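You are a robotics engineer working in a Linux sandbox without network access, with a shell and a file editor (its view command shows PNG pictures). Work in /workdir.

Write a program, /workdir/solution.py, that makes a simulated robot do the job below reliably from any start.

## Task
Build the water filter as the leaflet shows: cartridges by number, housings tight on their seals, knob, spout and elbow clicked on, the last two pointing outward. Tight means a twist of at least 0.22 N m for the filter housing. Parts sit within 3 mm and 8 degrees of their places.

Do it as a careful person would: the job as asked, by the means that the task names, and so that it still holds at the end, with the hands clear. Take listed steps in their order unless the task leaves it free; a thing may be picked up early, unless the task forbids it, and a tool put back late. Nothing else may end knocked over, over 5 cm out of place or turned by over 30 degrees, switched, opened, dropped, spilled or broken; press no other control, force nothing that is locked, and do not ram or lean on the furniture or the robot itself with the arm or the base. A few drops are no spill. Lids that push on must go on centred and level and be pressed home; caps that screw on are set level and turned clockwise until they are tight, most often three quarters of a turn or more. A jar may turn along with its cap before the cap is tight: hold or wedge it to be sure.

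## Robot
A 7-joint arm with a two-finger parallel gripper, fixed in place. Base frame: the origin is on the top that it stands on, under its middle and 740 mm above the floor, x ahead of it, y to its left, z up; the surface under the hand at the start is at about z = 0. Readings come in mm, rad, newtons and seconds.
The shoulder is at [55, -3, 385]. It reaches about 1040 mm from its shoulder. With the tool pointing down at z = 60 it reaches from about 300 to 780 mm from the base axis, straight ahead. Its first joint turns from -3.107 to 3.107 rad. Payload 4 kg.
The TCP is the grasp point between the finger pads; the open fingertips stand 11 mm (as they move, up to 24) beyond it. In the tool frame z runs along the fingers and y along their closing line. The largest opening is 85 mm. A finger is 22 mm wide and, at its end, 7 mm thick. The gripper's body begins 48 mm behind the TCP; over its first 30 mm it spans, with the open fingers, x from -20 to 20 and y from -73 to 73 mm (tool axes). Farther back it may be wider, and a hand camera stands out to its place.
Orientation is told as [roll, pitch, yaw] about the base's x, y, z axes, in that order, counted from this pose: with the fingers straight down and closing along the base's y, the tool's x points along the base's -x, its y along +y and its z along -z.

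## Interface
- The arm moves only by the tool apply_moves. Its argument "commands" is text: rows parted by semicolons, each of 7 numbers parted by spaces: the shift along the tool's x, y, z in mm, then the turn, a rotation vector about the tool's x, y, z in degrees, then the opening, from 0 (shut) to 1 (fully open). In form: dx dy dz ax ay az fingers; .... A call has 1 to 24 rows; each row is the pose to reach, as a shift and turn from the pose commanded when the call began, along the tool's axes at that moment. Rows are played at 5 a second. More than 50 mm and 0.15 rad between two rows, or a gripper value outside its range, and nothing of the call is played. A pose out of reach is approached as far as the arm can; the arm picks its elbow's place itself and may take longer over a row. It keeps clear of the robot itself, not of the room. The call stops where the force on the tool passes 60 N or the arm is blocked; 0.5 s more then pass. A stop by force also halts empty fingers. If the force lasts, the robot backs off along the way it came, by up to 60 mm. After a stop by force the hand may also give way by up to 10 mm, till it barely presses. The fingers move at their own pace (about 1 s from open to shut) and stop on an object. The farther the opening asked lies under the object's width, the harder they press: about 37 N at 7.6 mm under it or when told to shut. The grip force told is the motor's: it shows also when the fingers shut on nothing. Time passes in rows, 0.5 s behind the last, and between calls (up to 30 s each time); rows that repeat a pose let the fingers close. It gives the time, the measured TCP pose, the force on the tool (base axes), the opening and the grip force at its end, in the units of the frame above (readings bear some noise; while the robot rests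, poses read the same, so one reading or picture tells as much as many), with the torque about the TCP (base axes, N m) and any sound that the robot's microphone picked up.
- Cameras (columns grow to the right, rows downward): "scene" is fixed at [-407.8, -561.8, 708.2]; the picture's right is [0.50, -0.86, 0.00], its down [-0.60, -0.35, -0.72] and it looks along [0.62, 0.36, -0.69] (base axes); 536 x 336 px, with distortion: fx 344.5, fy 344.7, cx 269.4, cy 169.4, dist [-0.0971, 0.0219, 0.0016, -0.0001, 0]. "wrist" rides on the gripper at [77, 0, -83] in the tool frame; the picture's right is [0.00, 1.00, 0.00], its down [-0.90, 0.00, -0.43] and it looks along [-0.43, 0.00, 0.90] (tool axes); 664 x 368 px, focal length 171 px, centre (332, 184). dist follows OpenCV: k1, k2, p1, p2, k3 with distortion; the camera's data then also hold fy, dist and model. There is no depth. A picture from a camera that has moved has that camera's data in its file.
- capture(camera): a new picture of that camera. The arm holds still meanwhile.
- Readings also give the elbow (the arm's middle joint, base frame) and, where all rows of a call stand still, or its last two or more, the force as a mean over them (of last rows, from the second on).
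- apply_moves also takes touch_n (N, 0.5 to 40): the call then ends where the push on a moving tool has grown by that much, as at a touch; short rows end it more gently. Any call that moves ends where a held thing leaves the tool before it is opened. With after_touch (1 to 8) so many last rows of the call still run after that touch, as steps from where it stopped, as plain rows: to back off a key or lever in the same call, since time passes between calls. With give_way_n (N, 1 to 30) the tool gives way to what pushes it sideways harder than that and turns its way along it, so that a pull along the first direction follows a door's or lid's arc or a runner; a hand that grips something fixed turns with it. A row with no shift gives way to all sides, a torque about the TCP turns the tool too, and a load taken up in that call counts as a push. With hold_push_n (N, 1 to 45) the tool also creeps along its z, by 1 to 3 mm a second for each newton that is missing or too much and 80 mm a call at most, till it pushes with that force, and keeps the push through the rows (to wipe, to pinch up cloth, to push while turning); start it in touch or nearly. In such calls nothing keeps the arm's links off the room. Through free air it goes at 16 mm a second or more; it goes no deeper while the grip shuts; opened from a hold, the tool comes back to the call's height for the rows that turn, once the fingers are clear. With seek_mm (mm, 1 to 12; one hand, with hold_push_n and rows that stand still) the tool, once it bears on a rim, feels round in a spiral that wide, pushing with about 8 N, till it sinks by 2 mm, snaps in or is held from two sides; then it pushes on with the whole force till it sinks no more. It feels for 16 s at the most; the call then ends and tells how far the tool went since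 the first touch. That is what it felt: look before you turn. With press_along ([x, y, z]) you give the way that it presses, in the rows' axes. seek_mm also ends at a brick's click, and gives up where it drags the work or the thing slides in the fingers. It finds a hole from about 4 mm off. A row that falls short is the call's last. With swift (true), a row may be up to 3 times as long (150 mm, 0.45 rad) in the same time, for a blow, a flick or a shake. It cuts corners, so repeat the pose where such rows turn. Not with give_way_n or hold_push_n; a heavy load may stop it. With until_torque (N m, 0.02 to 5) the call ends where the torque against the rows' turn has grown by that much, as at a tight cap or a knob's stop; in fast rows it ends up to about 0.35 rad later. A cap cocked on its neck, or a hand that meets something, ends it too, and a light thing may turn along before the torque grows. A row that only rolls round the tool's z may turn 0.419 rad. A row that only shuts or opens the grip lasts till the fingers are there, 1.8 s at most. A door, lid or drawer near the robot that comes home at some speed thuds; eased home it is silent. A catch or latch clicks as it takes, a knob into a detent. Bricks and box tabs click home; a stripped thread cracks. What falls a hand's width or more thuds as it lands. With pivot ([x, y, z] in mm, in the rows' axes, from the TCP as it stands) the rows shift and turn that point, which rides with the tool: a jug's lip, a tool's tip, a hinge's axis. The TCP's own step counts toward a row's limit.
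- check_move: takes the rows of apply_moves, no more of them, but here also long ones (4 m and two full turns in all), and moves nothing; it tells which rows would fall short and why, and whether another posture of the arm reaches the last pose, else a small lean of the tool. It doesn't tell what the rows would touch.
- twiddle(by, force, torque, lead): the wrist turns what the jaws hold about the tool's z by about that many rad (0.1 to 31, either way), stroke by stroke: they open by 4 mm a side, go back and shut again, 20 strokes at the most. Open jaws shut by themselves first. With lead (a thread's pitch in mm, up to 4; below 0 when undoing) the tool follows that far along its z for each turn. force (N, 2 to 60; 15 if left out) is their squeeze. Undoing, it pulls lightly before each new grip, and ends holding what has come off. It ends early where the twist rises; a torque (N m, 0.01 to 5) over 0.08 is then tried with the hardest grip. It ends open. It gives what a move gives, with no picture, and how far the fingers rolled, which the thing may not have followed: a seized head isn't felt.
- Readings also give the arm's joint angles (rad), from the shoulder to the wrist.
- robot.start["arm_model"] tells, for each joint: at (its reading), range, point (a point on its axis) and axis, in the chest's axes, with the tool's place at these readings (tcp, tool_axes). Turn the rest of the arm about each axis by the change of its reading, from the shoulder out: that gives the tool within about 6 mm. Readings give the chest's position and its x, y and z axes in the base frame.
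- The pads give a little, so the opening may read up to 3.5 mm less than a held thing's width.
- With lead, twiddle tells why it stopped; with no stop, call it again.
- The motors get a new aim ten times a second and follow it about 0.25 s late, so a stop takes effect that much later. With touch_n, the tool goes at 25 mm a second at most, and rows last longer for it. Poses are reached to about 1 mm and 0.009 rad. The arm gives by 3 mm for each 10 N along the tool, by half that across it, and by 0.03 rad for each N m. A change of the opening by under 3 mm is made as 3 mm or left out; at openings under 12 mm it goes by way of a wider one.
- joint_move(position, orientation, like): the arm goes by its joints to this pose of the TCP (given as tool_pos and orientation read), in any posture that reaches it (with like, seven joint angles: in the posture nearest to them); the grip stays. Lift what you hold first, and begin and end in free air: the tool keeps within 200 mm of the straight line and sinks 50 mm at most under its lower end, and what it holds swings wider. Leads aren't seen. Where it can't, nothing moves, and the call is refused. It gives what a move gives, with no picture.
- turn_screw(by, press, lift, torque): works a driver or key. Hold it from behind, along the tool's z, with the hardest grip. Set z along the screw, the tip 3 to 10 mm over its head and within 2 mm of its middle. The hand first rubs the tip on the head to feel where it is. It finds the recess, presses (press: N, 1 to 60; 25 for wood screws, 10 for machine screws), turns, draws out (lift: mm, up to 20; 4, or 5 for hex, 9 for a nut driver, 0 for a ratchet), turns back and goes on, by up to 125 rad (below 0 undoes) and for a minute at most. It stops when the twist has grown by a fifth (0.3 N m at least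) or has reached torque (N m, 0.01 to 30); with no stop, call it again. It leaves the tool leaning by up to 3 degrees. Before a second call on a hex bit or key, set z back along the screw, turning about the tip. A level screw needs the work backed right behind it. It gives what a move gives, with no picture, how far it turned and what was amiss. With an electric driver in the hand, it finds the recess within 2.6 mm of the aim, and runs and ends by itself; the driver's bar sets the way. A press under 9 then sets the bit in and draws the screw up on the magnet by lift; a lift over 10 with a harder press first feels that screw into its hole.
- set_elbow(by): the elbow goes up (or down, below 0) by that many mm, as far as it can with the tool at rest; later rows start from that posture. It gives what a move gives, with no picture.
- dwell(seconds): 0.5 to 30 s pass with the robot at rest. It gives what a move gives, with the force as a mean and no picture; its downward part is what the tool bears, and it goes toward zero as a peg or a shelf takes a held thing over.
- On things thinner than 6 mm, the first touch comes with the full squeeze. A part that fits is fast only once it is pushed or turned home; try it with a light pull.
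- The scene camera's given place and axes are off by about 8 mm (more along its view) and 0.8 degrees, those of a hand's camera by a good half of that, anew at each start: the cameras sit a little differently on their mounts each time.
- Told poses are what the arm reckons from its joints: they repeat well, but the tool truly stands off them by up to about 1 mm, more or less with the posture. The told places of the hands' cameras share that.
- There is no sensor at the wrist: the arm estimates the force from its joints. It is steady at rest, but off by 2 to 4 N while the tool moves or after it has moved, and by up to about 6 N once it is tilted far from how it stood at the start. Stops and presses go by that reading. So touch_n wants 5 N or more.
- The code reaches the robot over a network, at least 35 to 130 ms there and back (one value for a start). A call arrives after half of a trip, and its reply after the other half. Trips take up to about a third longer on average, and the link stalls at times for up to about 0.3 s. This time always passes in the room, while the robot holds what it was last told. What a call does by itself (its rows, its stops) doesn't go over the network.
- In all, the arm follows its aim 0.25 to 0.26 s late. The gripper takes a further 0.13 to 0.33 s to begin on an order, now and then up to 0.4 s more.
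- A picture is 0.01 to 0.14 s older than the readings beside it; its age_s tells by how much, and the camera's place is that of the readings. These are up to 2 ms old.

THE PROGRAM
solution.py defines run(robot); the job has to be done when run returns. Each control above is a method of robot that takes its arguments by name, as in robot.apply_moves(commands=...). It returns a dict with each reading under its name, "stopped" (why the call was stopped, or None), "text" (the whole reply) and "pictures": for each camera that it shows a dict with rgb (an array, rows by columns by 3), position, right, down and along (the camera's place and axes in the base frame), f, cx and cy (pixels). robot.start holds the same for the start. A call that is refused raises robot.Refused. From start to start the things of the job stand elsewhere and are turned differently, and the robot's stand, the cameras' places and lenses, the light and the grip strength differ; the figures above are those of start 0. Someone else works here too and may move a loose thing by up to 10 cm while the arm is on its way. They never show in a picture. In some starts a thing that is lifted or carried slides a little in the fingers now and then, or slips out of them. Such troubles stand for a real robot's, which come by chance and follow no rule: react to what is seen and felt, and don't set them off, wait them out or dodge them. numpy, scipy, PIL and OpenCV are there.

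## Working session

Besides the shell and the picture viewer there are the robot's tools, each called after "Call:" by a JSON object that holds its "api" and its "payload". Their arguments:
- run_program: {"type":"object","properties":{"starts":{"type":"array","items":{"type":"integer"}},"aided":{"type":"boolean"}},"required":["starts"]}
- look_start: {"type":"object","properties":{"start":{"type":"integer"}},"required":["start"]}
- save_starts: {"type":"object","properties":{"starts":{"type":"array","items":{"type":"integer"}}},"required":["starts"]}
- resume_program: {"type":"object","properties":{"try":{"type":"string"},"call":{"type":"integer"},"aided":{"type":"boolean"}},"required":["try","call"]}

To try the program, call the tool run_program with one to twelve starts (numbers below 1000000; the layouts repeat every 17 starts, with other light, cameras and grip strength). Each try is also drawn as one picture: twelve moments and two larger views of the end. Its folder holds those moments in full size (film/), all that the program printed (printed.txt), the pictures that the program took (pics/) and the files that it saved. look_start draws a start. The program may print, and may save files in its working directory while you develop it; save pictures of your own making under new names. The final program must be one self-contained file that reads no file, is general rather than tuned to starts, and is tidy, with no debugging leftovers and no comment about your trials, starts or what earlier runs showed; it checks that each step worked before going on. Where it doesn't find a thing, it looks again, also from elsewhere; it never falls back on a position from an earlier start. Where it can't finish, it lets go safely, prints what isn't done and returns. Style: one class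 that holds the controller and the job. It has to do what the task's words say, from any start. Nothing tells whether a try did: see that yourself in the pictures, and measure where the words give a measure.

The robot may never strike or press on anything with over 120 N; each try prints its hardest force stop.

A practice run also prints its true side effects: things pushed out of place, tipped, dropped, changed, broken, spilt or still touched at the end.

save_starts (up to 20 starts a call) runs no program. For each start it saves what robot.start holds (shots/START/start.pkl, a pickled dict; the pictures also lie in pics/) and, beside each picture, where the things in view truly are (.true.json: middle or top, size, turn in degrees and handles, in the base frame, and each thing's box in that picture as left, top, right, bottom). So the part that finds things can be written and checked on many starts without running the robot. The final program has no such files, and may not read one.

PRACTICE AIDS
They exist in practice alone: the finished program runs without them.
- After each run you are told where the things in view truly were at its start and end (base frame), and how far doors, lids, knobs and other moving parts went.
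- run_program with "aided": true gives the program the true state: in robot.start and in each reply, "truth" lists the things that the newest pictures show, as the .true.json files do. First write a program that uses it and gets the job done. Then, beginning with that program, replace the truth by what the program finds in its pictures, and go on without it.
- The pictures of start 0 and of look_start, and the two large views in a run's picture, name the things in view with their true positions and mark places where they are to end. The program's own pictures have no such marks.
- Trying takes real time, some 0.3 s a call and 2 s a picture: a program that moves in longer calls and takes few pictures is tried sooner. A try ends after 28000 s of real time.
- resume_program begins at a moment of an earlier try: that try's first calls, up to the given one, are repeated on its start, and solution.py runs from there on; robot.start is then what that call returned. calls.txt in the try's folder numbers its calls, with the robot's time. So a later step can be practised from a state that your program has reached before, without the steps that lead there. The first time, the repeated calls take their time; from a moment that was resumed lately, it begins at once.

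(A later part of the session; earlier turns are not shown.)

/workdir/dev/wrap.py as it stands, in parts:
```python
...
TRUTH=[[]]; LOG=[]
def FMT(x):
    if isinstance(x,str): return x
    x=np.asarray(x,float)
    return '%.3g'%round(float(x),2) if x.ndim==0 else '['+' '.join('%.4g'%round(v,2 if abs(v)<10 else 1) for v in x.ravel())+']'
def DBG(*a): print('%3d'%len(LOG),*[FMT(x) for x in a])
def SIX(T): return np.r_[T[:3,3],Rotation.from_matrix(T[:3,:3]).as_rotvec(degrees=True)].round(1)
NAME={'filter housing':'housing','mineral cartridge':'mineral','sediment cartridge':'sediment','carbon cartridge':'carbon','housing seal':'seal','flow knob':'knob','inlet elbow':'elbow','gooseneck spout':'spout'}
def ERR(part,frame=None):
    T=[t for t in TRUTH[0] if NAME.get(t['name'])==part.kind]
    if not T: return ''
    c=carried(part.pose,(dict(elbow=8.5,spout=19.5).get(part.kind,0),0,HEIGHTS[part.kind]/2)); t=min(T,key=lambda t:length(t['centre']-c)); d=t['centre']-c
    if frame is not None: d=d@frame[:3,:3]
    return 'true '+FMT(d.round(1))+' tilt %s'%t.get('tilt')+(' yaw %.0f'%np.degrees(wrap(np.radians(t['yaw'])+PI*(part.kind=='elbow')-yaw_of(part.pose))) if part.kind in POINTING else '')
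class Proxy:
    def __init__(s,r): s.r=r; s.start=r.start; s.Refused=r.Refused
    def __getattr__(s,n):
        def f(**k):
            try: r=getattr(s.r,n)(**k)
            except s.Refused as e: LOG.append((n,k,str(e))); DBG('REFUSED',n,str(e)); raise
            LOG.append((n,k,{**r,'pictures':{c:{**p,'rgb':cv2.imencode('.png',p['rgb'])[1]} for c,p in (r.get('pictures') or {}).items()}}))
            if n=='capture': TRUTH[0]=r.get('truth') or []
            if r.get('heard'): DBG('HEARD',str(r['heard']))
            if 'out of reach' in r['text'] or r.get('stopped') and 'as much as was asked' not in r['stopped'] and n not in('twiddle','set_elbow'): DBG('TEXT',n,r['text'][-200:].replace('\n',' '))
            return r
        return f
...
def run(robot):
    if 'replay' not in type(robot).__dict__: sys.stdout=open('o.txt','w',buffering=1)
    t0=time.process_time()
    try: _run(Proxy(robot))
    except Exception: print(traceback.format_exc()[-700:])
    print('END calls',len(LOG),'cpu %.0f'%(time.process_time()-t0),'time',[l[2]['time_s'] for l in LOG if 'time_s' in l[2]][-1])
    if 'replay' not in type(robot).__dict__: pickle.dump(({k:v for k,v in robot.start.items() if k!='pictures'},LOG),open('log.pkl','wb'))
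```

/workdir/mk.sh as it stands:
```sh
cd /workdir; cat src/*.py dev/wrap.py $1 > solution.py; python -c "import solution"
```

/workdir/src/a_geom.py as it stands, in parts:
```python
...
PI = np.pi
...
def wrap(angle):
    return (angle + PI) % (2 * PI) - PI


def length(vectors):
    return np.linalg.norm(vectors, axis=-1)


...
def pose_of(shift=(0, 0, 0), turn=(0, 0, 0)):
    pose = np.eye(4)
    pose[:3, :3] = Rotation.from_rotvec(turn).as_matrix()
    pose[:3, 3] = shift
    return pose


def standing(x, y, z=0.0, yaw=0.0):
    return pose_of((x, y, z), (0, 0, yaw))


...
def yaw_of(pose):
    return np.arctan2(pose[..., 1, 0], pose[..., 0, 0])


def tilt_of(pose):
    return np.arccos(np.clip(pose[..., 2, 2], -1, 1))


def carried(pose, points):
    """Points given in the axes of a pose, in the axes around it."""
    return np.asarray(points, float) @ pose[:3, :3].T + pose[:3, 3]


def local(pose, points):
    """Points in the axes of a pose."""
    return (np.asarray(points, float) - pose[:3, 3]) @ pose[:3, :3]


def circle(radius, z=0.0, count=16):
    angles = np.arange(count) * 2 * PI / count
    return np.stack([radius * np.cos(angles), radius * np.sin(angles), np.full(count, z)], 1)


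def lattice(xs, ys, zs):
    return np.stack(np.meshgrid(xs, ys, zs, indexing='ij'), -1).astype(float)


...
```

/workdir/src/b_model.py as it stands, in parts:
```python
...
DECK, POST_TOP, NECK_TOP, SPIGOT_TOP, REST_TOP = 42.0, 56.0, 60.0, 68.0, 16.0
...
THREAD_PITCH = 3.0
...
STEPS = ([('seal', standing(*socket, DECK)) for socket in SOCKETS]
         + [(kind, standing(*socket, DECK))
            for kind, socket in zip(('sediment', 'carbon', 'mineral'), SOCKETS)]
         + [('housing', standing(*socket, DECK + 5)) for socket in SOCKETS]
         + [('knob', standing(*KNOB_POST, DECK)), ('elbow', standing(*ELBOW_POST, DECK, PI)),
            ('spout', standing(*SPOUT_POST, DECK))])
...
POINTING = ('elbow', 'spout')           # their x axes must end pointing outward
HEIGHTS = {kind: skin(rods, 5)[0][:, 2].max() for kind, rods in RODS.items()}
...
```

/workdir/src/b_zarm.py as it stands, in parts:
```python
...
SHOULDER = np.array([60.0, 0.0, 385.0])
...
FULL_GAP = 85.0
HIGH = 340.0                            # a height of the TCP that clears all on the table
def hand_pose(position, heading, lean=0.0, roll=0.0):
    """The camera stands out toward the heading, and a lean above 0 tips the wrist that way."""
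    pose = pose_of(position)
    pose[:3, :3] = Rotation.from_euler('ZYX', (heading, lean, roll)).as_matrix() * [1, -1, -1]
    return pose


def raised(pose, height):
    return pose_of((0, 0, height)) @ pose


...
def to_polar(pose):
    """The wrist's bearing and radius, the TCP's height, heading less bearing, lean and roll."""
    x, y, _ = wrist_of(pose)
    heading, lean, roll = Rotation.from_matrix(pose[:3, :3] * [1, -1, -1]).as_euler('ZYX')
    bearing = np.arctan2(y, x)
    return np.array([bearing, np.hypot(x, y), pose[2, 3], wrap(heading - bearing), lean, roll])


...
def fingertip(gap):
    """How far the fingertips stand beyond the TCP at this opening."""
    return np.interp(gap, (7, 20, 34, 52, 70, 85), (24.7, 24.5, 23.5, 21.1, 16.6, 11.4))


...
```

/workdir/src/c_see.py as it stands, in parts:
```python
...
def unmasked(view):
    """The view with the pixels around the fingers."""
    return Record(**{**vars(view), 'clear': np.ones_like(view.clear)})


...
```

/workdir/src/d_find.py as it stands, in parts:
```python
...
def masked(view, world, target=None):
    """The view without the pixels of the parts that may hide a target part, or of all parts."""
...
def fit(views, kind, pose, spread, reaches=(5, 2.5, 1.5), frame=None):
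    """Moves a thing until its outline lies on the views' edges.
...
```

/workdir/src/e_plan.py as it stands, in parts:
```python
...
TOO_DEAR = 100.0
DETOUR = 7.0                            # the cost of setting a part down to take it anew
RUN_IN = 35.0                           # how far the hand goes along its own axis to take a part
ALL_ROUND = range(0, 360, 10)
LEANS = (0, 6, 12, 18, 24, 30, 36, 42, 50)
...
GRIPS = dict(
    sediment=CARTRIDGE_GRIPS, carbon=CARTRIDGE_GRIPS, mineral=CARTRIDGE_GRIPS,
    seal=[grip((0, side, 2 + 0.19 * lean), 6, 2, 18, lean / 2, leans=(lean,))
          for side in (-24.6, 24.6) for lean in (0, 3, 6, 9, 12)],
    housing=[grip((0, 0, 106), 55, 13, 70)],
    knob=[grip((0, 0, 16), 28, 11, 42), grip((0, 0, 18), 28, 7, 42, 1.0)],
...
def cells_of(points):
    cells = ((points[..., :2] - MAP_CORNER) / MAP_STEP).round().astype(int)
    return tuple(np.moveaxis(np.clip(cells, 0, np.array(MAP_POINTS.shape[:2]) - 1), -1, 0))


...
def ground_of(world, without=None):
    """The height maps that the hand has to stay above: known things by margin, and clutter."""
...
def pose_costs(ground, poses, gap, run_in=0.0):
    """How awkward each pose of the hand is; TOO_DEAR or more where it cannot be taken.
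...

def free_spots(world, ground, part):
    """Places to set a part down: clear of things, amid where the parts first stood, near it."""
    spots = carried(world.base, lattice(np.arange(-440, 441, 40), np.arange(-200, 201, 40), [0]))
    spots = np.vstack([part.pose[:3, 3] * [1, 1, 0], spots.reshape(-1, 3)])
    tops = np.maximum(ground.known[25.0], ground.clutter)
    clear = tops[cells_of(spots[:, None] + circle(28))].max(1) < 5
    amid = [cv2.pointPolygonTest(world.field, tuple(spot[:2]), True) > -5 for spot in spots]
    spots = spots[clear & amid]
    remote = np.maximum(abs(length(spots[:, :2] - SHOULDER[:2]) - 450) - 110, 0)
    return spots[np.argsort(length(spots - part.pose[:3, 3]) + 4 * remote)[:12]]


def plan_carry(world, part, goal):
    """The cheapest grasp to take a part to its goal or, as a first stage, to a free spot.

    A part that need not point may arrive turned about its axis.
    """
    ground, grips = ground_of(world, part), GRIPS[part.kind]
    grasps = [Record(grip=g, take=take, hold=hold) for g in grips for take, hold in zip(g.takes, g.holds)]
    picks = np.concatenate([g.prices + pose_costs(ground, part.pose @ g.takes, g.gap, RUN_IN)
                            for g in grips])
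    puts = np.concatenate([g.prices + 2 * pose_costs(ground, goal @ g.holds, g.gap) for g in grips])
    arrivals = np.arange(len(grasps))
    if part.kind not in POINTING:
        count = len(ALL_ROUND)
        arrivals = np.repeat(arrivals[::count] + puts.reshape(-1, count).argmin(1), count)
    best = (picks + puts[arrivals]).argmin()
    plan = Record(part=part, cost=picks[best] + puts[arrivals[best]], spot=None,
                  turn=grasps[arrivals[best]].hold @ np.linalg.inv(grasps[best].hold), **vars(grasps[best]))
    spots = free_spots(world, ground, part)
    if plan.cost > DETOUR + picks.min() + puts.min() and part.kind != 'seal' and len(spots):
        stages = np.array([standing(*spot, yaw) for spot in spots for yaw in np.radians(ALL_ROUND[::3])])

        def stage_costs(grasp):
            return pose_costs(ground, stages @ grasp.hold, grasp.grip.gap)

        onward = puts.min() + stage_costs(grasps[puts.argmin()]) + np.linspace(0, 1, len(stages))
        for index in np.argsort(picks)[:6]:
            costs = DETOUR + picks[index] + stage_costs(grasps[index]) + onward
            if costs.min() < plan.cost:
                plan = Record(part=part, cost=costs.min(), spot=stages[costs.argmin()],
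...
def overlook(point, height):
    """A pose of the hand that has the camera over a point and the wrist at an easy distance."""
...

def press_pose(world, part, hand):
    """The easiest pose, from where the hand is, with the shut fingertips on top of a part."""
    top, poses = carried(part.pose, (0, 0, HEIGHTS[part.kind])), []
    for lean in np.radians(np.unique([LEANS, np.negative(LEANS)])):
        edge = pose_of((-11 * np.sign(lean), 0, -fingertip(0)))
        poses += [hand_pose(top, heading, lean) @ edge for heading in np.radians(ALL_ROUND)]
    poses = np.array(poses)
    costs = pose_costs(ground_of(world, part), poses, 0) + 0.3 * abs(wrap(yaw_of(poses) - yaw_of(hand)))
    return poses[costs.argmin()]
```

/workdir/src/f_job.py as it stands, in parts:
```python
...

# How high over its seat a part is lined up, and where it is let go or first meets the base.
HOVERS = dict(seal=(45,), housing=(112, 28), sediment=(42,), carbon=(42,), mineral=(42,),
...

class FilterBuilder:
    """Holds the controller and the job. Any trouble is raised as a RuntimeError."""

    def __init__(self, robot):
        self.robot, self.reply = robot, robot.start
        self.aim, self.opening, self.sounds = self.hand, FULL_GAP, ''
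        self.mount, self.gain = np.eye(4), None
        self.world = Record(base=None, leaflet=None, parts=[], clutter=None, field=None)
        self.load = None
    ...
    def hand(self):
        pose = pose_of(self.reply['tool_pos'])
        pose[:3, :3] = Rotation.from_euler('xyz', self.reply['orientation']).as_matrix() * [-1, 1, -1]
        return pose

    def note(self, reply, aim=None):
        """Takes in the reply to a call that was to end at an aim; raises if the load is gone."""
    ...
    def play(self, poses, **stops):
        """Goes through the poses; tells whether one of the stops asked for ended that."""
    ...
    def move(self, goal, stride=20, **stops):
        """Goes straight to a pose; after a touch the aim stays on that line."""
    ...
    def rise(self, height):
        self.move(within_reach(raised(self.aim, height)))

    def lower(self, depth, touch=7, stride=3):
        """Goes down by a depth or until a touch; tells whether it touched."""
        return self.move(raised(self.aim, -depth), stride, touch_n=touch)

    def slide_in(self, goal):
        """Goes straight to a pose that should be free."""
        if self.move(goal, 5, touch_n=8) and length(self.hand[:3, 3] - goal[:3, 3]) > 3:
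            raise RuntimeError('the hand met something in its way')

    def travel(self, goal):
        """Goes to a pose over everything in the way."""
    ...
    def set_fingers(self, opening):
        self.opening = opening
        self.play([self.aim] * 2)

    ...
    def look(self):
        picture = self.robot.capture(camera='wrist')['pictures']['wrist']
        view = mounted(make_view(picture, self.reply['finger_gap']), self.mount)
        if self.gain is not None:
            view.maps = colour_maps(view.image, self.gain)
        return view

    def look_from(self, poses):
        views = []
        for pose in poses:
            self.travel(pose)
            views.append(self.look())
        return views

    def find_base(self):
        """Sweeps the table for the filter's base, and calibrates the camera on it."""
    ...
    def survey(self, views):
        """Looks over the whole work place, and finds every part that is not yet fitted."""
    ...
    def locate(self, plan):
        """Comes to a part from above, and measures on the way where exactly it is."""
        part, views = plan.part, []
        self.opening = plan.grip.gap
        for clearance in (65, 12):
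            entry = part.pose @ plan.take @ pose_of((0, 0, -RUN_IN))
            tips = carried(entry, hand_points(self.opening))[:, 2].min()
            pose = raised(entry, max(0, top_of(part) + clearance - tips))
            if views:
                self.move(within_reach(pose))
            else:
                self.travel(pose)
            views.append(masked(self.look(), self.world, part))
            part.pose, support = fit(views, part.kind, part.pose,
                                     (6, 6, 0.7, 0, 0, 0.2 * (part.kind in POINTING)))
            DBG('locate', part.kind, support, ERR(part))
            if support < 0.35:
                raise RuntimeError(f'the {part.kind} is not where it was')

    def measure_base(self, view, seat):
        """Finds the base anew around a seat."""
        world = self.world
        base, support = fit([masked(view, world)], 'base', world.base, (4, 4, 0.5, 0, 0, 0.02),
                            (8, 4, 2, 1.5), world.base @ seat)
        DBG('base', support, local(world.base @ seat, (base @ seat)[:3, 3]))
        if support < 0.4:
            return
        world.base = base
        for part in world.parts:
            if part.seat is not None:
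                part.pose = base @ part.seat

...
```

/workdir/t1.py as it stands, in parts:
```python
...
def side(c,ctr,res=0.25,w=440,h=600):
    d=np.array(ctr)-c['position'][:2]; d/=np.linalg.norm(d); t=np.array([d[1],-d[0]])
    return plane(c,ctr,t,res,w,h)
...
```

View /workdir/v/a.png

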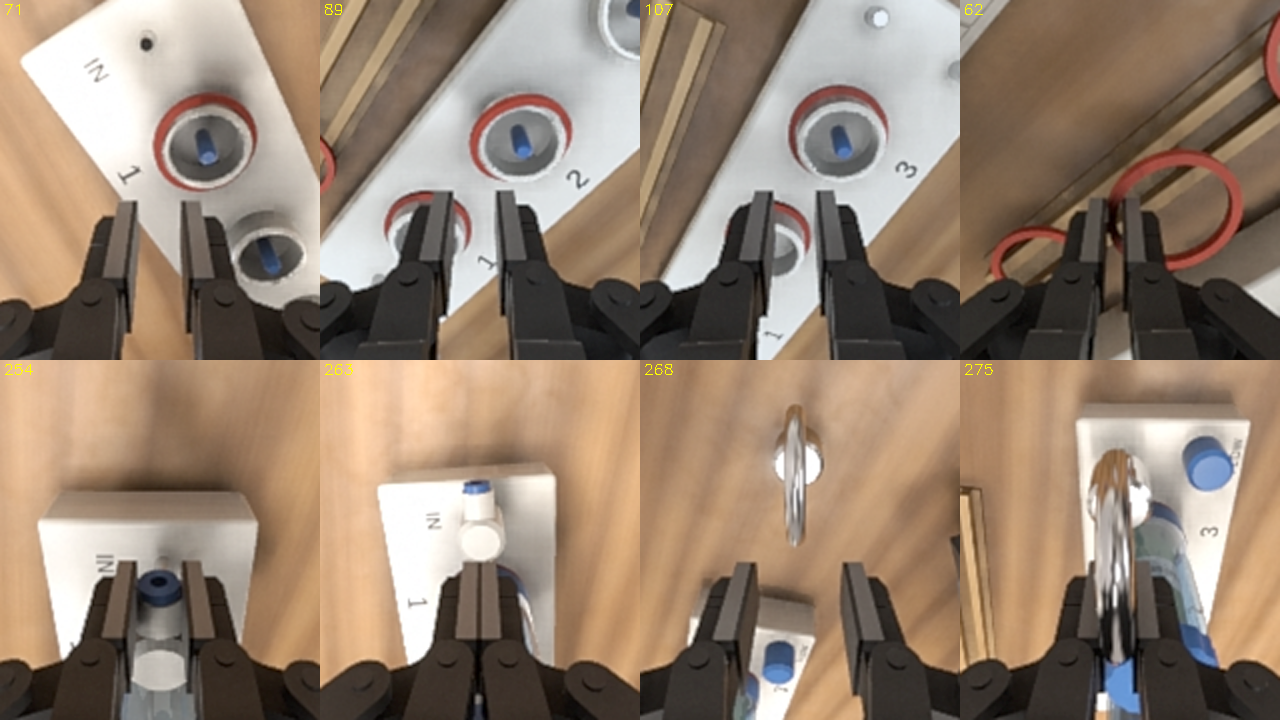

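```bash
cd /workdir && python - <<'E'
s=open('src/f_job.py').read()
a=s.index("# How high over its seat"); b=s.index("class FilterBuilder")
s=s[:a]+'''ATTEMPTS = 6                            # at each step
TIGHT = 0.4                             # N m
SEAL_PINCH = 3.8                        # an opening that holds a seal's wall without squashing it
PROBES = [(0, 0), (1.5, 0), (-1.5, 0), (0, 1.5), (0, -1.5), (3, 0), (-3, 0), (4.5, 0), (-4.5, 0), (0, 0),
          (1.5, 1.5), (-1.5, 1.5), (1.5, -1.5), (-1.5, -1.5)]


'''+s[b:]
s=s.replace("(6, 6, 0.7, 0, 0, 0.2 * (part.kind in POINTING))","(6, 6, 0, 0, 0, 0.2 * (part.kind in POINTING))")
s=s.replace("            DBG('locate', part.kind, support, ERR(part))\n","            DBG('locate', part.kind, support, ERR(part, standing(0, 0, 0, yaw_of(pose))), CASE('locate', self, part))\n")
a=s.index("    def measure_base")
s=s[:a]+'''    def measure_base(self, views, seat, spread=4):
        """Finds the base anew around a seat; tells whether the views show it near where it was."""
        world = self.world
        base, support = fit([masked(view, world) for view in views], 'base', world.base,
                            (spread, spread, 0, 0, 0, spread / 200), (8, 4, 2, 1.5), world.base @ seat)
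        DBG('base', support, local(world.base, (base @ seat)[:3, 3])[:2] - seat[:2, 3])
        if support > 0.4:
            move_base(world, base)
        return support > 0.4

    def inspect_base(self):
        """Measures the base from above both of its ends."""
        ends = carried(self.world.base, [(-130, 0, 0), (130, 0, 0)])
        ends = sorted(ends, key=lambda end: length(end - self.hand[:3, 3]))
        if not self.measure_base(self.look_from(overlook(end, 230) for end in ends), np.eye(4)):
            raise RuntimeError('the base is not where it was')

    def measure_load(self, view):
        """Finds whether the load has slid in the fingers."""
        load, part = self.load, self.load.part
        frame = standing(*carried(self.hand, (0, 0, load.depth)), yaw_of(self.hand))
        spread = (1, 0, 0.3, 0.1, 0.1, 0) if part.kind == 'seal' else (0, 0.2, 4, 0, 0, 0)
        pose, support = fit([unmasked(view)], part.kind, part.pose, spread, (8, 4, 2, 1.5), frame)
        DBG('load', part.kind, support, SIX(np.linalg.inv(frame) @ pose @ np.linalg.inv(part.pose) @ frame)[:5], ERR(part, frame), CASE('load', self, part))
        if support > 0.45 and 2 < length(pose[:3, 3] - part.pose[:3, 3]) < 15:
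            part.pose, load.in_hand = pose, np.linalg.inv(self.hand) @ pose

    # ------------------------------------------------------------------------ carrying

    def take(self, plan):
        """Grips a part that has just been located, and lifts it."""
        part, grip = plan.part, plan.grip
        pose = part.pose @ plan.take
        self.move(pose @ pose_of((0, 0, -RUN_IN)))
        if part.kind == 'seal':
            self.move(pose @ pose_of((0, 0, -8)))
            self.lower(12, stride=2)
            if abs(self.hand[2, 3] - pose[2, 3]) > 2.5:
                raise RuntimeError('the fingers did not get down beside the seal')
            pose[2, 3] = self.hand[2, 3]
        else:
            self.slide_in(pose)
        self.set_fingers(SEAL_PINCH if part.kind == 'seal' else 0)
        if not -1 - grip.width / 20 < self.reply['finger_gap'] - grip.width < 3:
            raise RuntimeError(f'the fingers missed the {part.kind}')
        in_hand = pose_of(local(self.hand, pose[:3, 3]) * (1, 0, 1)) @ np.linalg.inv(plan.hold)
        self.load = Record(part=part, in_hand=in_hand, width=grip.width, depth=grip.depth, gap=grip.gap)
        self.move(self.aim @ pose_of((0, 0, -RUN_IN)), 12)

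    def release(self, gap=None):
        load, self.load = self.load, None
        self.set_fingers(gap or load.gap)

    def holding(self, pose):
        """The hand's pose that brings the load to a pose."""
        return pose @ np.linalg.inv(self.load.in_hand)

    def set_down(self, spot):
        part = self.load.part
        self.travel(self.holding(raised(spot, 20)))
        self.lower(26, 6, 2)
        self.release()
        part.pose = spot
        self.rise(40)

    def fetch(self, kind, seat):
        """Takes up a part in a grasp that suits its seat; gives the seat as the part will arrive."""
        for _ in range(3):
            goal = raised(self.world.base @ seat, (NECK_TOP - DECK) * (kind == 'seal'))
            plans = [plan_carry(self.world, part, goal) for part in self.world.parts
                     if part.kind == kind and part.seat is None]
            if not plans:
                raise RuntimeError(f'no {kind} was found')
            plan = min(plans, key=lambda plan: plan.cost)
            DBG('plan', kind, plan.cost, plan.grip.point, to_polar(plan.part.pose @ plan.take), plan.spot is None)
            if plan.cost > TOO_DEAR:
                raise RuntimeError(f'the hand cannot get at the {kind}')
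            self.locate(plan)
            self.take(plan)
            if plan.spot is None:
                return seat @ plan.turn
            self.set_down(plan.spot)
        raise RuntimeError(f'no grasp suits the {kind}')

    def line_up(self, seat, height, go):
        """Brings the load to a height over its seat, by what the camera shows of both."""
        go(self.holding(raised(self.world.base @ seat, height)))
        view = self.look()
        self.measure_load(view)
        if not self.measure_base([view], seat, 2):
            raise RuntimeError('the base is not where it was')
        self.move(self.holding(raised(self.world.base @ seat, height)))

    def insert(self, seat, rim):
        """Lowers the load onto its seat, feeling about for as long as it lands on a rim instead."""
        part, goal = self.load.part, self.world.base @ seat
        drop = (rim - seat[2, 3]) / 3
        for probe in PROBES:
            aside = pose_of(carried(standing(0, 0, 0, yaw_of(self.hand)), (*probe, 0))) @ goal
            self.move(self.holding(raised(aside, part.pose[2, 3] - goal[2, 3])))
            self.lower(part.pose[2, 3] - goal[2, 3] + 3, 6, 2.5)
            DBG('probe', probe, part.pose[2, 3])
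            if part.pose[2, 3] > rim - drop and probe == (0, 0):
                self.measure_load(self.look())
            if part.pose[2, 3] < rim - drop:
                return
            rim = max(rim, part.pose[2, 3])
            self.rise(rim + 8 - part.pose[2, 3])
        raise RuntimeError(f'the {part.kind} did not go onto its seat')

    def reach_onto(self, pose, clearance):
        """Brings the empty hand to a clearance over a pose."""
        self.travel(raised(pose, clearance + 15))
        self.move(raised(pose, clearance))

    def press_top(self, part, force):
        """Presses on a part's top with shut fingertips; tells how much too high it stands."""
        pose = press_pose(self.world, part, self.hand)
        self.opening = 0
        self.reach_onto(pose, 14)
        self.lower(20 + force / 1.5, force, 2)
        DBG('press', self.hand[2, 3] - pose[2, 3], self.sounds)
        excess = self.hand[2, 3] - pose[2, 3]
        self.rise(20)
        return excess

    # ------------------------------------------------------------------------ fitting

    def fit_seal(self, part, seat):
        """Drops the seal over its neck, and pushes it down with a finger on either side."""
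        self.line_up(seat, 45, self.travel)
        self.lower(45 - (NECK_TOP - DECK) - 0.5)
        self.release(15)
        self.rise(15)
        part.pose = self.world.base @ seat
        self.set_fingers(48.5)
        pose = straddle_pose(self.world, part, self.hand, self.opening)
        self.move(raised(pose, 28))
        self.lower(36, 10)
        excess = self.hand[2, 3] - pose[2, 3]
        self.rise(60)
        DBG('seated', excess, self.look() and ERR(part))
        if abs(excess) > 2.2:
            raise RuntimeError('the seal does not lie round its neck')

    def fit_cartridge(self, part, seat):
        self.line_up(seat, 45, self.travel)
        self.insert(seat, NECK_TOP)
        self.release()
        self.rise(50)

    def fit_housing(self, part, seat):
        """Sets the housing over its cartridge and screws it tight."""
        self.line_up(seat, 115, self.travel)
        self.line_up(seat, 30, self.slide_in)
        self.insert(seat, NECK_TOP)
        self.release()
        part.pose = self.world.base @ seat
        self.rise(35)
        pose = turning_pose(self.world, part, self.hand)
        self.reach_onto(pose, 35)
        self.slide_in(raised(pose, 6))
        if not (self.twiddle() if tilt_of(pose) > PI - 0.01 else self.turn_leaning(part.pose)):
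            raise RuntimeError('the housing did not get tight')
        self.rise(35)
        part.seat = seat
        self.inspect_base()
        if self.press_top(part, 6) > 2:
            raise RuntimeError('the housing did not screw down')

    def twiddle(self):
        """Turns what is between the upright fingers clockwise; tells whether it got tight."""
        self.note(self.robot.twiddle(by=22, force=15, torque=TIGHT, lead=THREAD_PITCH))
        DBG('twiddle', self.reply['fingers rolled'], str(self.reply['stopped'])[-25:])
        self.opening = self.reply['finger_gap']
        return 'torque asked for' in str(self.reply['stopped'])

    def turn_leaning(self, axis):
        """Does the same by strokes about an upright axis, where the hand has to lean."""
        def stroke(angle, lead):
            return [axis @ standing(0, 0, lead * a / (2 * PI), a) @ np.linalg.inv(axis) @ self.aim
                    for a in np.linspace(0, angle, int(abs(angle) / 0.08) + 2)[1:]]

        gap, stops = self.opening, 0
        for _ in range(18):
            self.set_fingers(0)
            heading = yaw_of(self.hand)
            stopped = self.play(stroke(-STROKE, THREAD_PITCH), until_torque=TIGHT)
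            turned = wrap(heading - yaw_of(self.hand))
            DBG('stroke', turned, stopped, self.reply['moment'], self.reply['force'])
            self.set_fingers(gap)
            stops = stops + 1 if stopped and (turned < 0.3 or not stops) else 0
            if stops == 2:
                return True
            self.play(stroke(turned, 0))
        return False

    def fit_cap(self, part, seat):
        """Stands the knob or the elbow on its post, and presses it till it clicks."""
        self.line_up(seat, 32, self.travel)
        self.sounds = ''
        self.insert(seat, POST_TOP)
        self.release()
        part.pose = self.world.base @ seat
        self.rise(40)
        self.set_fingers(0)
        for force in (25, 35):
            if self.press_top(part, force) < 2.5 and self.sounds:
                return
        raise RuntimeError(f'the {part.kind} did not click on')

    def fit_spout(self, part, seat):
        self.line_up(seat, 32, self.travel)
        self.sounds = ''
        self.insert(seat, POST_TOP)
        for force in (22, 30):
            if not self.sounds:
                self.lower(25, force, 2)
                DBG('press', part.pose[2, 3], self.sounds)
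        self.release()
        self.rise(55)
        if not self.sounds:
            raise RuntimeError('the spout did not click on')

    def recover(self):
        """Gets the hand free and empty after a trouble."""
        self.rise(45)
        if self.load:
            self.set_down(resting_place(self.world, self.load))
        self.opening = FULL_GAP

    def do_step(self, kind, seat):
        fitters = dict(seal=self.fit_seal, housing=self.fit_housing, knob=self.fit_cap,
                       elbow=self.fit_cap, spout=self.fit_spout)
        for attempt in range(ATTEMPTS):
            try:
                if attempt:
                    self.recover()
                    self.survey([])
                arrival = self.fetch(kind, seat)
                part = self.load.part
                fitters.get(kind, self.fit_cartridge)(part, arrival)
                part.pose, part.seat = self.world.base @ arrival, arrival
                return
            except (RuntimeError, self.robot.Refused) as trouble:
                print(f'Trouble: {trouble}')
                DBG('TROUBLE', attempt, self.hand[:3, 3], self.look() and WHERE(kind))
        raise RuntimeError(f'the {kind} could not be fitted')

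    def build(self):
        self.survey(self.find_base())
        for kind, seat in STEPS:
            self.do_step(kind, seat)
        self.travel(raised(self.aim, HIGH - self.aim[2, 3]))
        DBG('DONE', self.look_from([overlook(self.world.base[:3, 3], HIGH)]) and FINAL())


def run(robot):
    FilterBuilder(robot).build()
'''
open('src/f_job.py','w').write(s)
s=open('src/e_plan.py').read()
a=s.index("def press_pose")
s=s[:a]+'''def easiest(costs, poses, hand):
    return poses[(costs + 0.3 * abs(wrap(yaw_of(poses) - yaw_of(hand)))).argmin()]


def poses_onto(point, gap, leans):
    """Poses of the hand with the lowest edges of the fingertips level with a point, around it."""
    return np.array([hand_pose(point, heading, lean) @ pose_of((-11 * np.sign(lean), 0, -fingertip(gap)))
                     for lean in np.radians(np.unique([leans, np.negative(leans)]))
                     for heading in np.radians(ALL_ROUND)])


def press_pose(world, part, hand):
    """The easiest pose with the shut fingertips on top of a part."""
    poses = poses_onto(carried(part.pose, (0, 0, HEIGHTS[part.kind])), 0, LEANS)
    return easiest(pose_costs(ground_of(world, part), poses, 0), poses, hand)


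def straddle_pose(world, seal, hand, gap):
    """The easiest pose with a fingertip on either side of a seal's top."""
    poses = poses_onto(carried(seal.pose, (0, 0, HEIGHTS['seal'])), gap, LEANS[:4])
    return easiest(pose_costs(ground_of(world, seal), poses, gap), poses, hand)


def turning_pose(world, housing, hand):
    """The easiest grasp of a housing that allows a clockwise stroke."""
    poses = housing.pose @ GRIPS['housing'][0].holds
    costs = pose_costs(ground_of(world, housing), poses, GRIPS['housing'][0].gap).reshape(-1, len(ALL_ROUND))
    steps = round(STROKE / np.radians(ALL_ROUND.step))
    costs = np.max([np.roll(costs, step, 1) for step in range(steps + 1)], 0).ravel()
    return easiest(costs + 30 * (tilt_of(poses) < PI - 0.01), poses, hand)


def resting_place(world, load):
    """The easiest free place to stand the load."""
    ground = ground_of(world, load.part)
    spots = free_spots(world, ground, load.part)
    return spots[pose_costs(ground, spots @ np.linalg.inv(load.in_hand), load.gap).argmin()]


def move_base(world, pose):
    world.base = pose
    for part in world.parts:
        if part.seat is not None:
            part.pose = pose @ part.seat


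'''
s=s.replace("ALL_ROUND = range","STROKE = PI / 2                         # of the hand, when it turns a housing\nALL_ROUND = range")
a=s.index("def free_spots"); b=s.index("def plan_carry")
s=s[:a]+'''def free_spots(world, ground, part):
    """Poses to stand a part in: clear of things, amid where the parts first stood, and near it."""
    spots = carried(world.base, lattice(np.arange(-440, 441, 40), np.arange(-200, 201, 40), [0]))
    spots = np.vstack([part.pose[:3, 3] * [1, 1, 0], spots.reshape(-1, 3)])
    tops = np.maximum(ground.known[25.0], ground.clutter)
    crowded = (tops[cells_of(spots[:, None] + circle(28))] > 5).sum(1)
    outside = np.array([cv2.pointPolygonTest(world.field, tuple(spot[:2]), True) < -5 for spot in spots])
    remote = np.maximum(abs(length(spots[:, :2] - SHOULDER[:2]) - 450) - 110, 0)
    order = np.argsort(length(spots - part.pose[:3, 3]) + 4 * remote + 1000 * crowded + 5000 * outside)
    return np.array([standing(*spot, yaw) for spot in spots[order[:10]] for yaw in np.radians(ALL_ROUND[::3])])


'''+s[b:]
s=s.replace('''    spots = free_spots(world, ground, part)
    if plan.cost > DETOUR + picks.min() + puts.min() and part.kind != 'seal' and len(spots):
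        stages = np.array([standing(*spot, yaw) for spot in spots for yaw in np.radians(ALL_ROUND[::3])])
''','''    if plan.cost > DETOUR + picks.min() + puts.min() and part.kind != 'seal':
        stages = free_spots(world, ground, part)
''')
open('src/e_plan.py','w').write(s)
s=open('dev/wrap.py').read()
s=s.replace("class Proxy",'''CASES=[]
def CASE(tag,job,part):
    CASES.append(dict(tag=tag,i=len(LOG),kind=part.kind,pose=part.pose,mount=job.mount,gain=job.gain,gap=job.reply['finger_gap'],hand=job.hand,base=job.world.base)); return ''
def WHERE(kind): return ' '.join('%s tilt %s;'%(FMT(t['centre']),t['tilt']) for t in TRUTH[0] if NAME.get(t['name'])==kind)
def FINAL():
    b=[t for t in TRUTH[0] if 'base' in t['name']][0]; B=standing(*b['centre'][:2],0,np.radians(b['yaw'])); out=[]
    for k,seat in STEPS[3:]:
        c=carried(B@seat,(dict(elbow=8.5,spout=19.5).get(k,0),0,HEIGHTS[k]/2)); T=[t for t in TRUTH[0] if NAME.get(t['name'])==k]
        if not T: out.append(k[:3]+' ?'); continue
        t=min(T,key=lambda t:length(t['centre']-c)); out.append('%s %.0f'%(k[:3],length(t['centre']-c))+('/t%d'%t['tilt'] if t['tilt'] else '')+('/y%.0f'%np.degrees(wrap(np.radians(t['yaw']-b['yaw']))) if k in POINTING else ''))
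    return ' '.join(out)
class Proxy''').replace("if k!='pictures'},LOG)","if k!='pictures'}|dict(cases=CASES),LOG)").replace("DBG('TEXT',n,r['text'][-200:].replace('\\n',' '))","n=='set_elbow' or DBG('TEXT',n,str(r['stopped'] or [l for l in r['text'].split('\\n') if 'out of reach' in l])[:110])")
s+="ATTEMPTS=3\n"
open('dev/wrap.py','w').write(s)
E
cat > rep.sh <<'E'
# short report on the runs of the last call(s)
cd /workdir; n=${1:-$(ls runs | tail -1 | cut -c1-3)}
for d in $(ls -dv runs/${n}_*); do echo "## $d"; grep -E "Trouble|TROUBLE|TEXT|REFUSED|DONE|END|Error|stroke|probe \[[^0]|probe \[0 [^0]|HEARD [^s]|guess.* 1$|${2:-zzzz}" $d/o.txt | cut -c1-170; done
E
chmod +x rep.sh; ./mk.sh
```

```text
(no output)
```

Call:
{"api": "run_program", "payload": {"starts": [0,1,2,3,4,7,8,10], "aided": true}}

```text
start 0: the program ran to its end; ended at 836 s after 367 calls; force stops 0; side effects: none; picture: runs/020_start0/film.png
truly, at the start (base frame, mm): water filter base middle [110.0, -240.0, 34.0], turned -130.0 degrees; housing seal middle [247.0, -303.0, 19.0], turned -142.0 degrees; sediment cartridge middle [339.0, -265.0, 50.0], turned -129.0 degrees; housing seal middle [176.0, -358.0, 19.0], turned -142.0 degrees; carbon cartridge middle [256.0, -44.0, 50.0], turned 142.0 degrees; housing seal middle [105.0, -413.0, 19.0], turned -142.0 degrees; mineral cartridge middle [369.0, -216.0, 50.0], turned 47.0 degrees; filter housing middle [-155.0, -346.0, 58.0], turned -48.0 degrees; filter housing middle [-21.0, -470.0, 58.0], turned -131.0 degrees; filter housing middle [52.0, -528.0, 58.0], turned -102.0 degrees; gooseneck spout middle [-95.0, -432.0, 65.0], turned 36.0 degrees; inlet elbow middle [399.0, -18.0, 18.0], turned 4.0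 degrees; flow knob middle [305.0, -192.0, 13.0], turned -85.0 degrees; leaflet middle [280.0, -525.0, 133.0], turned -134.0 degrees; seal rest middle [176.0, -358.0, 8.0], turned -142.0 degrees
truly, at the end (base frame, mm): water filter base middle [108.0, -239.0, 34.0], turned -131.0 degrees; sediment cartridge middle [170.0, -180.0, 92.0], turned -80.0 degrees; carbon cartridge middle [115.0, -244.0, 92.0], turned 72.0 degrees; housing seal middle [59.0, -309.0, 44.0], turned -154.0 degrees; mineral cartridge middle [59.0, -308.0, 92.0], turned -13.0 degrees; filter housing middle [170.0, -180.0, 104.0], turned 1.0 degrees; filter housing middle [59.0, -309.0, 104.0], turned -174.0 degrees; filter housing middle [115.0, -244.0, 104.0], turned -140.0 degrees; gooseneck spout middle [21.0, -382.0, 107.0], turned -131.0 degrees; inlet elbow middle [214.0, -128.0, 60.0], turned -132.0 degrees; flow knob middle [-7.0, -333.0, 55.0], turned 154.0 degrees; seal rest middle [178.0, -358.0, 8.0], turned -142.0 degrees; leaflet middle [280.0, -525.0, 133.0], turned -134.0 degrees

start 1: the program ran to its end; ended at 741 s after 316 calls; force stops 0; side effects: none; picture: runs/020_start1/film.png
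truly, at the start (base frame, mm): water filter base middle [436.0, -77.0, 34.0], turned -49.0 degrees; housing seal middle [473.0, 58.0, 19.0], turned -46.0 degrees; sediment cartridge middle [328.0, 183.0, 50.0], turned -75.0 degrees; housing seal middle [535.0, -7.0, 19.0], turned -46.0 degrees; carbon cartridge middle [238.0, 28.0, 50.0], turned 37.0 degrees; housing seal middle [598.0, -72.0, 19.0], turned -46.0 degrees; mineral cartridge middle [402.0, 153.0, 50.0], turned 132.0 degrees; filter housing middle [441.0, -307.0, 58.0], turned -142.0 degrees; filter housing middle [653.0, -259.0, 58.0], turned -44.0 degrees; filter housing middle [742.0, -153.0, 58.0], turned -17.0 degrees; gooseneck spout middle [529.0, -436.0, 65.0], turned -152.0 degrees; inlet elbow middle [154.0, 224.0, 18.0], turned 155.0 degrees; flow knob middle [371.0, 231.0, 13.0], turned -34.0 degrees; seal rest middle [535.0, -7.0, 8.0], turned -46.0 degrees; leaflet middle [667.0, 147.0, 133.0], turned -45.0 degrees
truly, at the end (base frame, mm): water filter base middle [435.0, -77.0, 34.0], turned -48.0 degrees; sediment cartridge middle [384.0, -9.0, 92.0], turned -85.0 degrees; carbon cartridge middle [441.0, -72.0, 92.0], turned 7.0 degrees; mineral cartridge middle [498.0, -135.0, 92.0], turned 92.0 degrees; filter housing middle [384.0, -9.0, 104.0], turned -114.0 degrees; filter housing middle [498.0, -135.0, 104.0], turned -41.0 degrees; filter housing middle [441.0, -72.0, 104.0], turned -34.0 degrees; gooseneck spout middle [565.0, -183.0, 107.0], turned -48.0 degrees; inlet elbow middle [338.0, 42.0, 60.0], turned -49.0 degrees; flow knob middle [512.0, -204.0, 55.0], turned -164.0 degrees; seal rest middle [535.0, -6.0, 8.0], turned -46.0 degrees; leaflet middle [667.0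, 147.0, 133.0], turned -45.0 degrees

start 2: the program ran to its end; ended at 306 s after 164 calls; force stops 0; side effects: none; picture: runs/020_start2/film.png
truly, at the start (base frame, mm): water filter base middle [357.0, -251.0, 34.0], turned -174.0 degrees; housing seal middle [478.0, -395.0, 19.0], turned 174.0 degrees; sediment cartridge middle [608.0, -287.0, 50.0], turned -55.0 degrees; housing seal middle [388.0, -386.0, 19.0], turned 174.0 degrees; carbon cartridge middle [602.0, -105.0, 50.0], turned -133.0 degrees; housing seal middle [299.0, -377.0, 19.0], turned 174.0 degrees; mineral cartridge middle [608.0, -353.0, 50.0], turned -113.0 degrees; filter housing middle [212.0, -91.0, 58.0], turned 58.0 degrees; filter housing middle [37.0, -246.0, 58.0], turned 149.0 degrees; filter housing middle [43.0, -366.0, 58.0], turned 178.0 degrees; gooseneck spout middle [-28.0, -163.0, 65.0], turned -159.0 degrees; inlet elbow middle [754.0, -281.0, 18.0], turned 88.0 degrees; flow knob middle [716.0, -192.0, 13.0], turned -95.0 degrees
truly, at the end (base frame, mm): water filter base middle [357.0, -251.0, 34.0], turned -174.0 degrees; housing seal middle [357.0, -258.0, 45.0], turned -173.0 degrees; sediment cartridge middle [608.0, -287.0, 50.0], turned -55.0 degrees; housing seal middle [442.0, -249.0, 45.0], turned -173.0 degrees; carbon cartridge middle [602.0, -105.0, 50.0], turned -133.0 degrees; housing seal middle [274.0, -268.0, 45.0], turned -169.0 degrees; mineral cartridge middle [608.0, -353.0, 50.0], turned -113.0 degrees; filter housing middle [212.0, -91.0, 58.0], turned 58.0 degrees; filter housing middle [37.0, -246.0, 58.0], turned 149.0 degrees; filter housing middle [43.0, -366.0, 58.0], turned 178.0 degrees; gooseneck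 spout middle [-28.0, -163.0, 65.0], turned -159.0 degrees; inlet elbow middle [754.0, -281.0, 18.0], turned 88.0 degrees; flow knob middle [716.0, -192.0, 13.0], turned -95.0 degrees; new cartridge middle [865.0, -220.0, 41.0], turned 90.0 degrees

start 3: the program ran to its end; ended at 953 s after 435 calls; force stops 0; side effects: none; picture: runs/020_start3/film.png
truly, at the start (base frame, mm): water filter base middle [495.0, -75.0, 34.0], turned -47.0 degrees; housing seal middle [490.0, 79.0, 19.0], turned -44.0 degrees; sediment cartridge middle [363.0, 173.0, 50.0], turned 138.0 degrees; housing seal middle [555.0, 17.0, 19.0], turned -44.0 degrees; carbon cartridge middle [237.0, -69.0, 50.0], turned 146.0 degrees; housing seal middle [620.0, -45.0, 19.0], turned -44.0 degrees; mineral cartridge middle [353.0, 252.0, 50.0], turned 160.0 degrees; filter housing middle [509.0, -351.0, 58.0], turned 58.0 degrees; filter housing middle [691.0, -280.0, 58.0], turned -84.0 degrees; filter housing middle [753.0, -210.0, 58.0], turned -135.0 degrees; gooseneck spout middle [597.0, -457.0, 65.0], turned 74.0 degrees; inlet elbow middle [246.0, 45.0, 18.0], turned -53.0 degrees; flow knob middle [270.0, 178.0, 13.0], turned -46.0 degrees; seal rest middle [555.0, 17.0, 8.0], turned -44.0 degrees; leaflet middle [682.0, 110.0, 133.0], turned -49.0 degrees
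truly, at the end (base frame, mm): water filter base middle [494.0, -76.0, 34.0], turned -47.0 degrees; housing seal middle [558.0, -133.0, 44.0], turned 41.0 degrees; sediment cartridge middle [441.0, -8.0, 92.0], turned 78.0 degrees; carbon cartridge middle [500.0, -71.0, 92.0], turned 156.0 degrees; mineral cartridge middle [557.0, -133.0, 92.0], turned 97.0 degrees; filter housing middle [442.0, -8.0, 104.0], turned 86.0 degrees; filter housing middle [500.0, -70.0, 104.0], turned -124.0 degrees; filter housing middle [558.0, -133.0, 104.0], turned -157.0 degrees; gooseneck spout middle [626.0, -179.0, 107.0], turned -46.0 degrees; inlet elbow middle [395.0, 42.0, 60.0], turned -47.0 degrees; flow knob middle [573.0, -201.0, 55.0], turned -167.0 degrees; seal rest middle [555.0, 17.0, 8.0], turned -44.0 degrees; leaflet middle [682.0, 110.0, 133.0], turned -49.0 degrees

start 4: the program ran to its end; ended at 303 s after 168 calls; force stops 0; side effects: none; picture: runs/020_start4/film.png
truly, at the start (base frame, mm): water filter base middle [413.0, -97.0, 34.0], turned -39.0 degrees; housing seal middle [464.0, 77.0, 19.0], turned -51.0 degrees; sediment cartridge middle [370.0, 115.0, 50.0], turned 109.0 degrees; housing seal middle [520.0, 7.0, 19.0], turned -51.0 degrees; carbon cartridge middle [243.0, 50.0, 50.0], turned 76.0 degrees; housing seal middle [576.0, -64.0, 19.0], turned -51.0 degrees; mineral cartridge middle [297.0, 226.0, 50.0], turned 97.0 degrees; filter housing middle [583.0, -263.0, 58.0], turned -31.0 degrees; filter housing middle [667.0, -202.0, 58.0], turned -45.0 degrees; filter housing middle [754.0, -79.0, 58.0], turned 163.0 degrees; gooseneck spout middle [489.0, -393.0, 65.0], turned 39.0 degrees; inlet elbow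 middle [232.0, 134.0, 18.0], turned 32.0 degrees; flow knob middle [213.0, 269.0, 13.0], turned 36.0 degrees; leaflet middle [610.0, 214.0, 133.0], turned -44.0 degrees; seal rest middle [520.0, 7.0, 8.0], turned -51.0 degrees
truly, at the end (base frame, mm): water filter base middle [413.0, -97.0, 34.0], turned -39.0 degrees; housing seal middle [352.0, -37.0, 50.0], turned -85.0 degrees; sediment cartridge middle [370.0, 115.0, 50.0], turned 109.0 degrees; housing seal middle [353.0, -38.0, 45.0], turned -49.0 degrees; carbon cartridge middle [243.0, 50.0, 50.0], turned 76.0 degrees; housing seal middle [352.0, -37.0, 55.0], turned -69.0 degrees; mineral cartridge middle [297.0, 226.0, 50.0], turned 97.0 degrees; filter housing middle [583.0, -263.0, 58.0], turned -31.0 degrees; filter housing middle [667.0, -202.0, 58.0], turned -45.0 degrees; filter housing middle [754.0, -79.0, 58.0], turned 163.0 degrees; gooseneck spout middle [489.0, -393.0, 65.0], turned 39.0 degrees; inlet elbow middle [232.0, 134.0, 18.0], turned 32.0 degrees; flow knob middle [213.0, 269.0, 13.0], turned 36.0 degrees; seal rest middle [521.0, 7.0, 8.0], turned -51.0 degrees; leaflet middle [610.0, 214.0, 133.0], turned -44.0 degrees

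start 7: the program ran to its end; ended at 293 s after 169 calls; force stops 0; side effects: none; picture: runs/020_start7/film.png
truly, at the start (base frame, mm): water filter base middle [268.0, 264.0, 34.0], turned -103.0 degrees; housing seal middle [405.0, 304.0, 19.0], turned -90.0 degrees; sediment cartridge middle [275.0, 523.0, 50.0], turned -3.0 degrees; housing seal middle [405.0, 214.0, 19.0], turned -90.0 degrees; carbon cartridge middle [112.0, 491.0, 50.0], turned -161.0 degrees; housing seal middle [406.0, 124.0, 19.0], turned -90.0 degrees; mineral cartridge middle [396.0, 519.0, 50.0], turned 42.0 degrees; filter housing middle [189.0, 24.0, 58.0], turned 34.0 degrees; filter housing middle [303.0, -70.0, 58.0], turned 179.0 degrees; filter housing middle [389.0, -79.0, 58.0], turned 23.0 degrees; gooseneck spout middle [160.0, -111.0, 65.0], turned 102.0 degrees; inlet elbow middle [88.0, 565.0, 18.0], turned 82.0 degrees; flow knob middle [499.0, 575.0, 13.0], turned -41.0 degrees; seal rest middle [405.0, 214.0, 8.0], turned -90.0 degrees; new cartridge middle [220.0, 765.0, 41.0], turned -180.0 degrees
truly, at the end (base frame, mm): water filter base middle [268.0, 264.0, 34.0], turned -103.0 degrees; housing seal middle [275.0, 261.0, 50.0], turned -103.0 degrees; sediment cartridge middle [275.0, 523.0, 50.0], turned -3.0 degrees; housing seal middle [295.0, 344.0, 45.0], turned -80.0 degrees; carbon cartridge middle [112.0, 491.0, 50.0], turned -161.0 degrees; mineral cartridge middle [396.0, 519.0, 50.0], turned 42.0 degrees; filter housing middle [189.0, 24.0, 58.0], turned 34.0 degrees; filter housing middle [303.0, -70.0, 58.0], turned 179.0 degrees; filter housing middle [389.0, -79.0, 58.0], turned 23.0 degrees; inlet elbow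 middle [88.0, 565.0, 18.0], turned 82.0 degrees; flow knob middle [499.0, 575.0, 13.0], turned -41.0 degrees; new cartridge middle [220.0, 765.0, 41.0], turned -180.0 degrees

start 8: the program ran to its end; ended at 888 s after 395 calls; force stops 0; side effects: none; picture: runs/020_start8/film.png
truly, at the start (base frame, mm): water filter base middle [258.0, -225.0, 34.0], turned -85.0 degrees; housing seal middle [405.0, -186.0, 19.0], turned -93.0 degrees; sediment cartridge middle [292.0, 12.0, 50.0], turned -72.0 degrees; housing seal middle [401.0, -276.0, 19.0], turned -93.0 degrees; carbon cartridge middle [229.0, 71.0, 50.0], turned -159.0 degrees; housing seal middle [397.0, -366.0, 19.0], turned -93.0 degrees; mineral cartridge middle [443.0, -52.0, 50.0], turned -172.0 degrees; filter housing middle [140.0, -470.0, 58.0], turned -57.0 degrees; filter housing middle [343.0, -459.0, 58.0], turned -52.0 degrees; filter housing middle [417.0, -545.0, 58.0], turned -180.0 degrees; gooseneck spout middle [222.0, -563.0, 65.0], turned -136.0 degrees; inlet elbow middle [147.0, 37.0, 18.0], turned -62.0 degrees; flow knob middle [366.0, 109.0, 13.0], turned 77.0 degrees; seal rest middle [401.0, -276.0, 8.0], turned -93.0 degrees; leaflet middle [576.0, -217.0, 133.0], turned -90.0 degrees
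truly, at the end (base frame, mm): water filter base middle [257.0, -225.0, 34.0], turned -85.0 degrees; sediment cartridge middle [258.0, -140.0, 92.0], turned -103.0 degrees; carbon cartridge middle [265.0, -224.0, 92.0], turned 131.0 degrees; mineral cartridge middle [273.0, -309.0, 92.0], turned 79.0 degrees; filter housing middle [272.0, -309.0, 104.0], turned -40.0 degrees; filter housing middle [265.0, -224.0, 104.0], turned -61.0 degrees; filter housing middle [258.0, -139.0, 104.0], turned -169.0 degrees; gooseneck spout middle [297.0, -388.0, 107.0], turned -86.0 degrees; inlet elbow middle [252.0, -71.0, 60.0], turned -80.0 degrees; flow knob middle [243.0, -372.0, 55.0], turned -75.0 degrees; seal rest middle [402.0, -275.0, 8.0], turned -93.0 degrees; leaflet middle [576.0, -217.0, 133.0], turned -90.0 degrees

start 10: the program ran to its end; ended at 293 s after 166 calls; force stops 0; side effects: none; picture: runs/020_start10/film.png
truly, at the start (base frame, mm): water filter base middle [403.0, 78.0, 34.0], turned -145.0 degrees; housing seal middle [590.0, 14.0, 19.0], turned -135.0 degrees; sediment cartridge middle [633.0, 159.0, 50.0], turned -87.0 degrees; housing seal middle [526.0, -49.0, 19.0], turned -135.0 degrees; carbon cartridge middle [432.0, 289.0, 50.0], turned -162.0 degrees; housing seal middle [462.0, -113.0, 19.0], turned -135.0 degrees; mineral cartridge middle [619.0, 236.0, 50.0], turned 163.0 degrees; filter housing middle [215.0, -82.0, 58.0], turned -136.0 degrees; filter housing middle [386.0, -172.0, 58.0], turned -47.0 degrees; filter housing middle [311.0, -262.0, 58.0], turned -72.0 degrees; gooseneck spout middle [146.0, -175.0, 65.0], turned 93.0 degrees; inlet elbow middle [518.0, 270.0, 18.0], turned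 -140.0 degrees; flow knob middle [702.0, 263.0, 13.0], turned 12.0 degrees; seal rest middle [526.0, -49.0, 8.0], turned -135.0 degrees; leaflet middle [647.0, -163.0, 133.0], turned -131.0 degrees; new cartridge middle [767.0, 456.0, 41.0], turned 135.0 degrees
truly, at the end (base frame, mm): water filter base middle [403.0, 78.0, 34.0], turned -145.0 degrees; housing seal middle [478.0, 120.0, 45.0], turned -123.0 degrees; sediment cartridge middle [633.0, 159.0, 50.0], turned -87.0 degrees; housing seal middle [337.0, 23.0, 45.0], turned 173.0 degrees; carbon cartridge middle [432.0, 289.0, 50.0], turned -162.0 degrees; housing seal middle [407.0, 72.0, 45.0], turned -117.0 degrees; mineral cartridge middle [619.0, 236.0, 50.0], turned 163.0 degrees; filter housing middle [215.0, -82.0, 58.0], turned -136.0 degrees; filter housing middle [386.0, -172.0, 58.0], turned -47.0 degrees; filter housing middle [311.0, -262.0, 58.0], turned -72.0 degrees; gooseneck spout middle [146.0, -175.0, 65.0], turned 93.0 degrees; inlet elbow middle [518.0, 270.0, 18.0], turned -140.0 degrees; flow knob middle [702.0, 263.0, 13.0], turned 12.0 degrees; new cartridge middle [767.0, 456.0, 41.0], turned 135.0 degrees
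```

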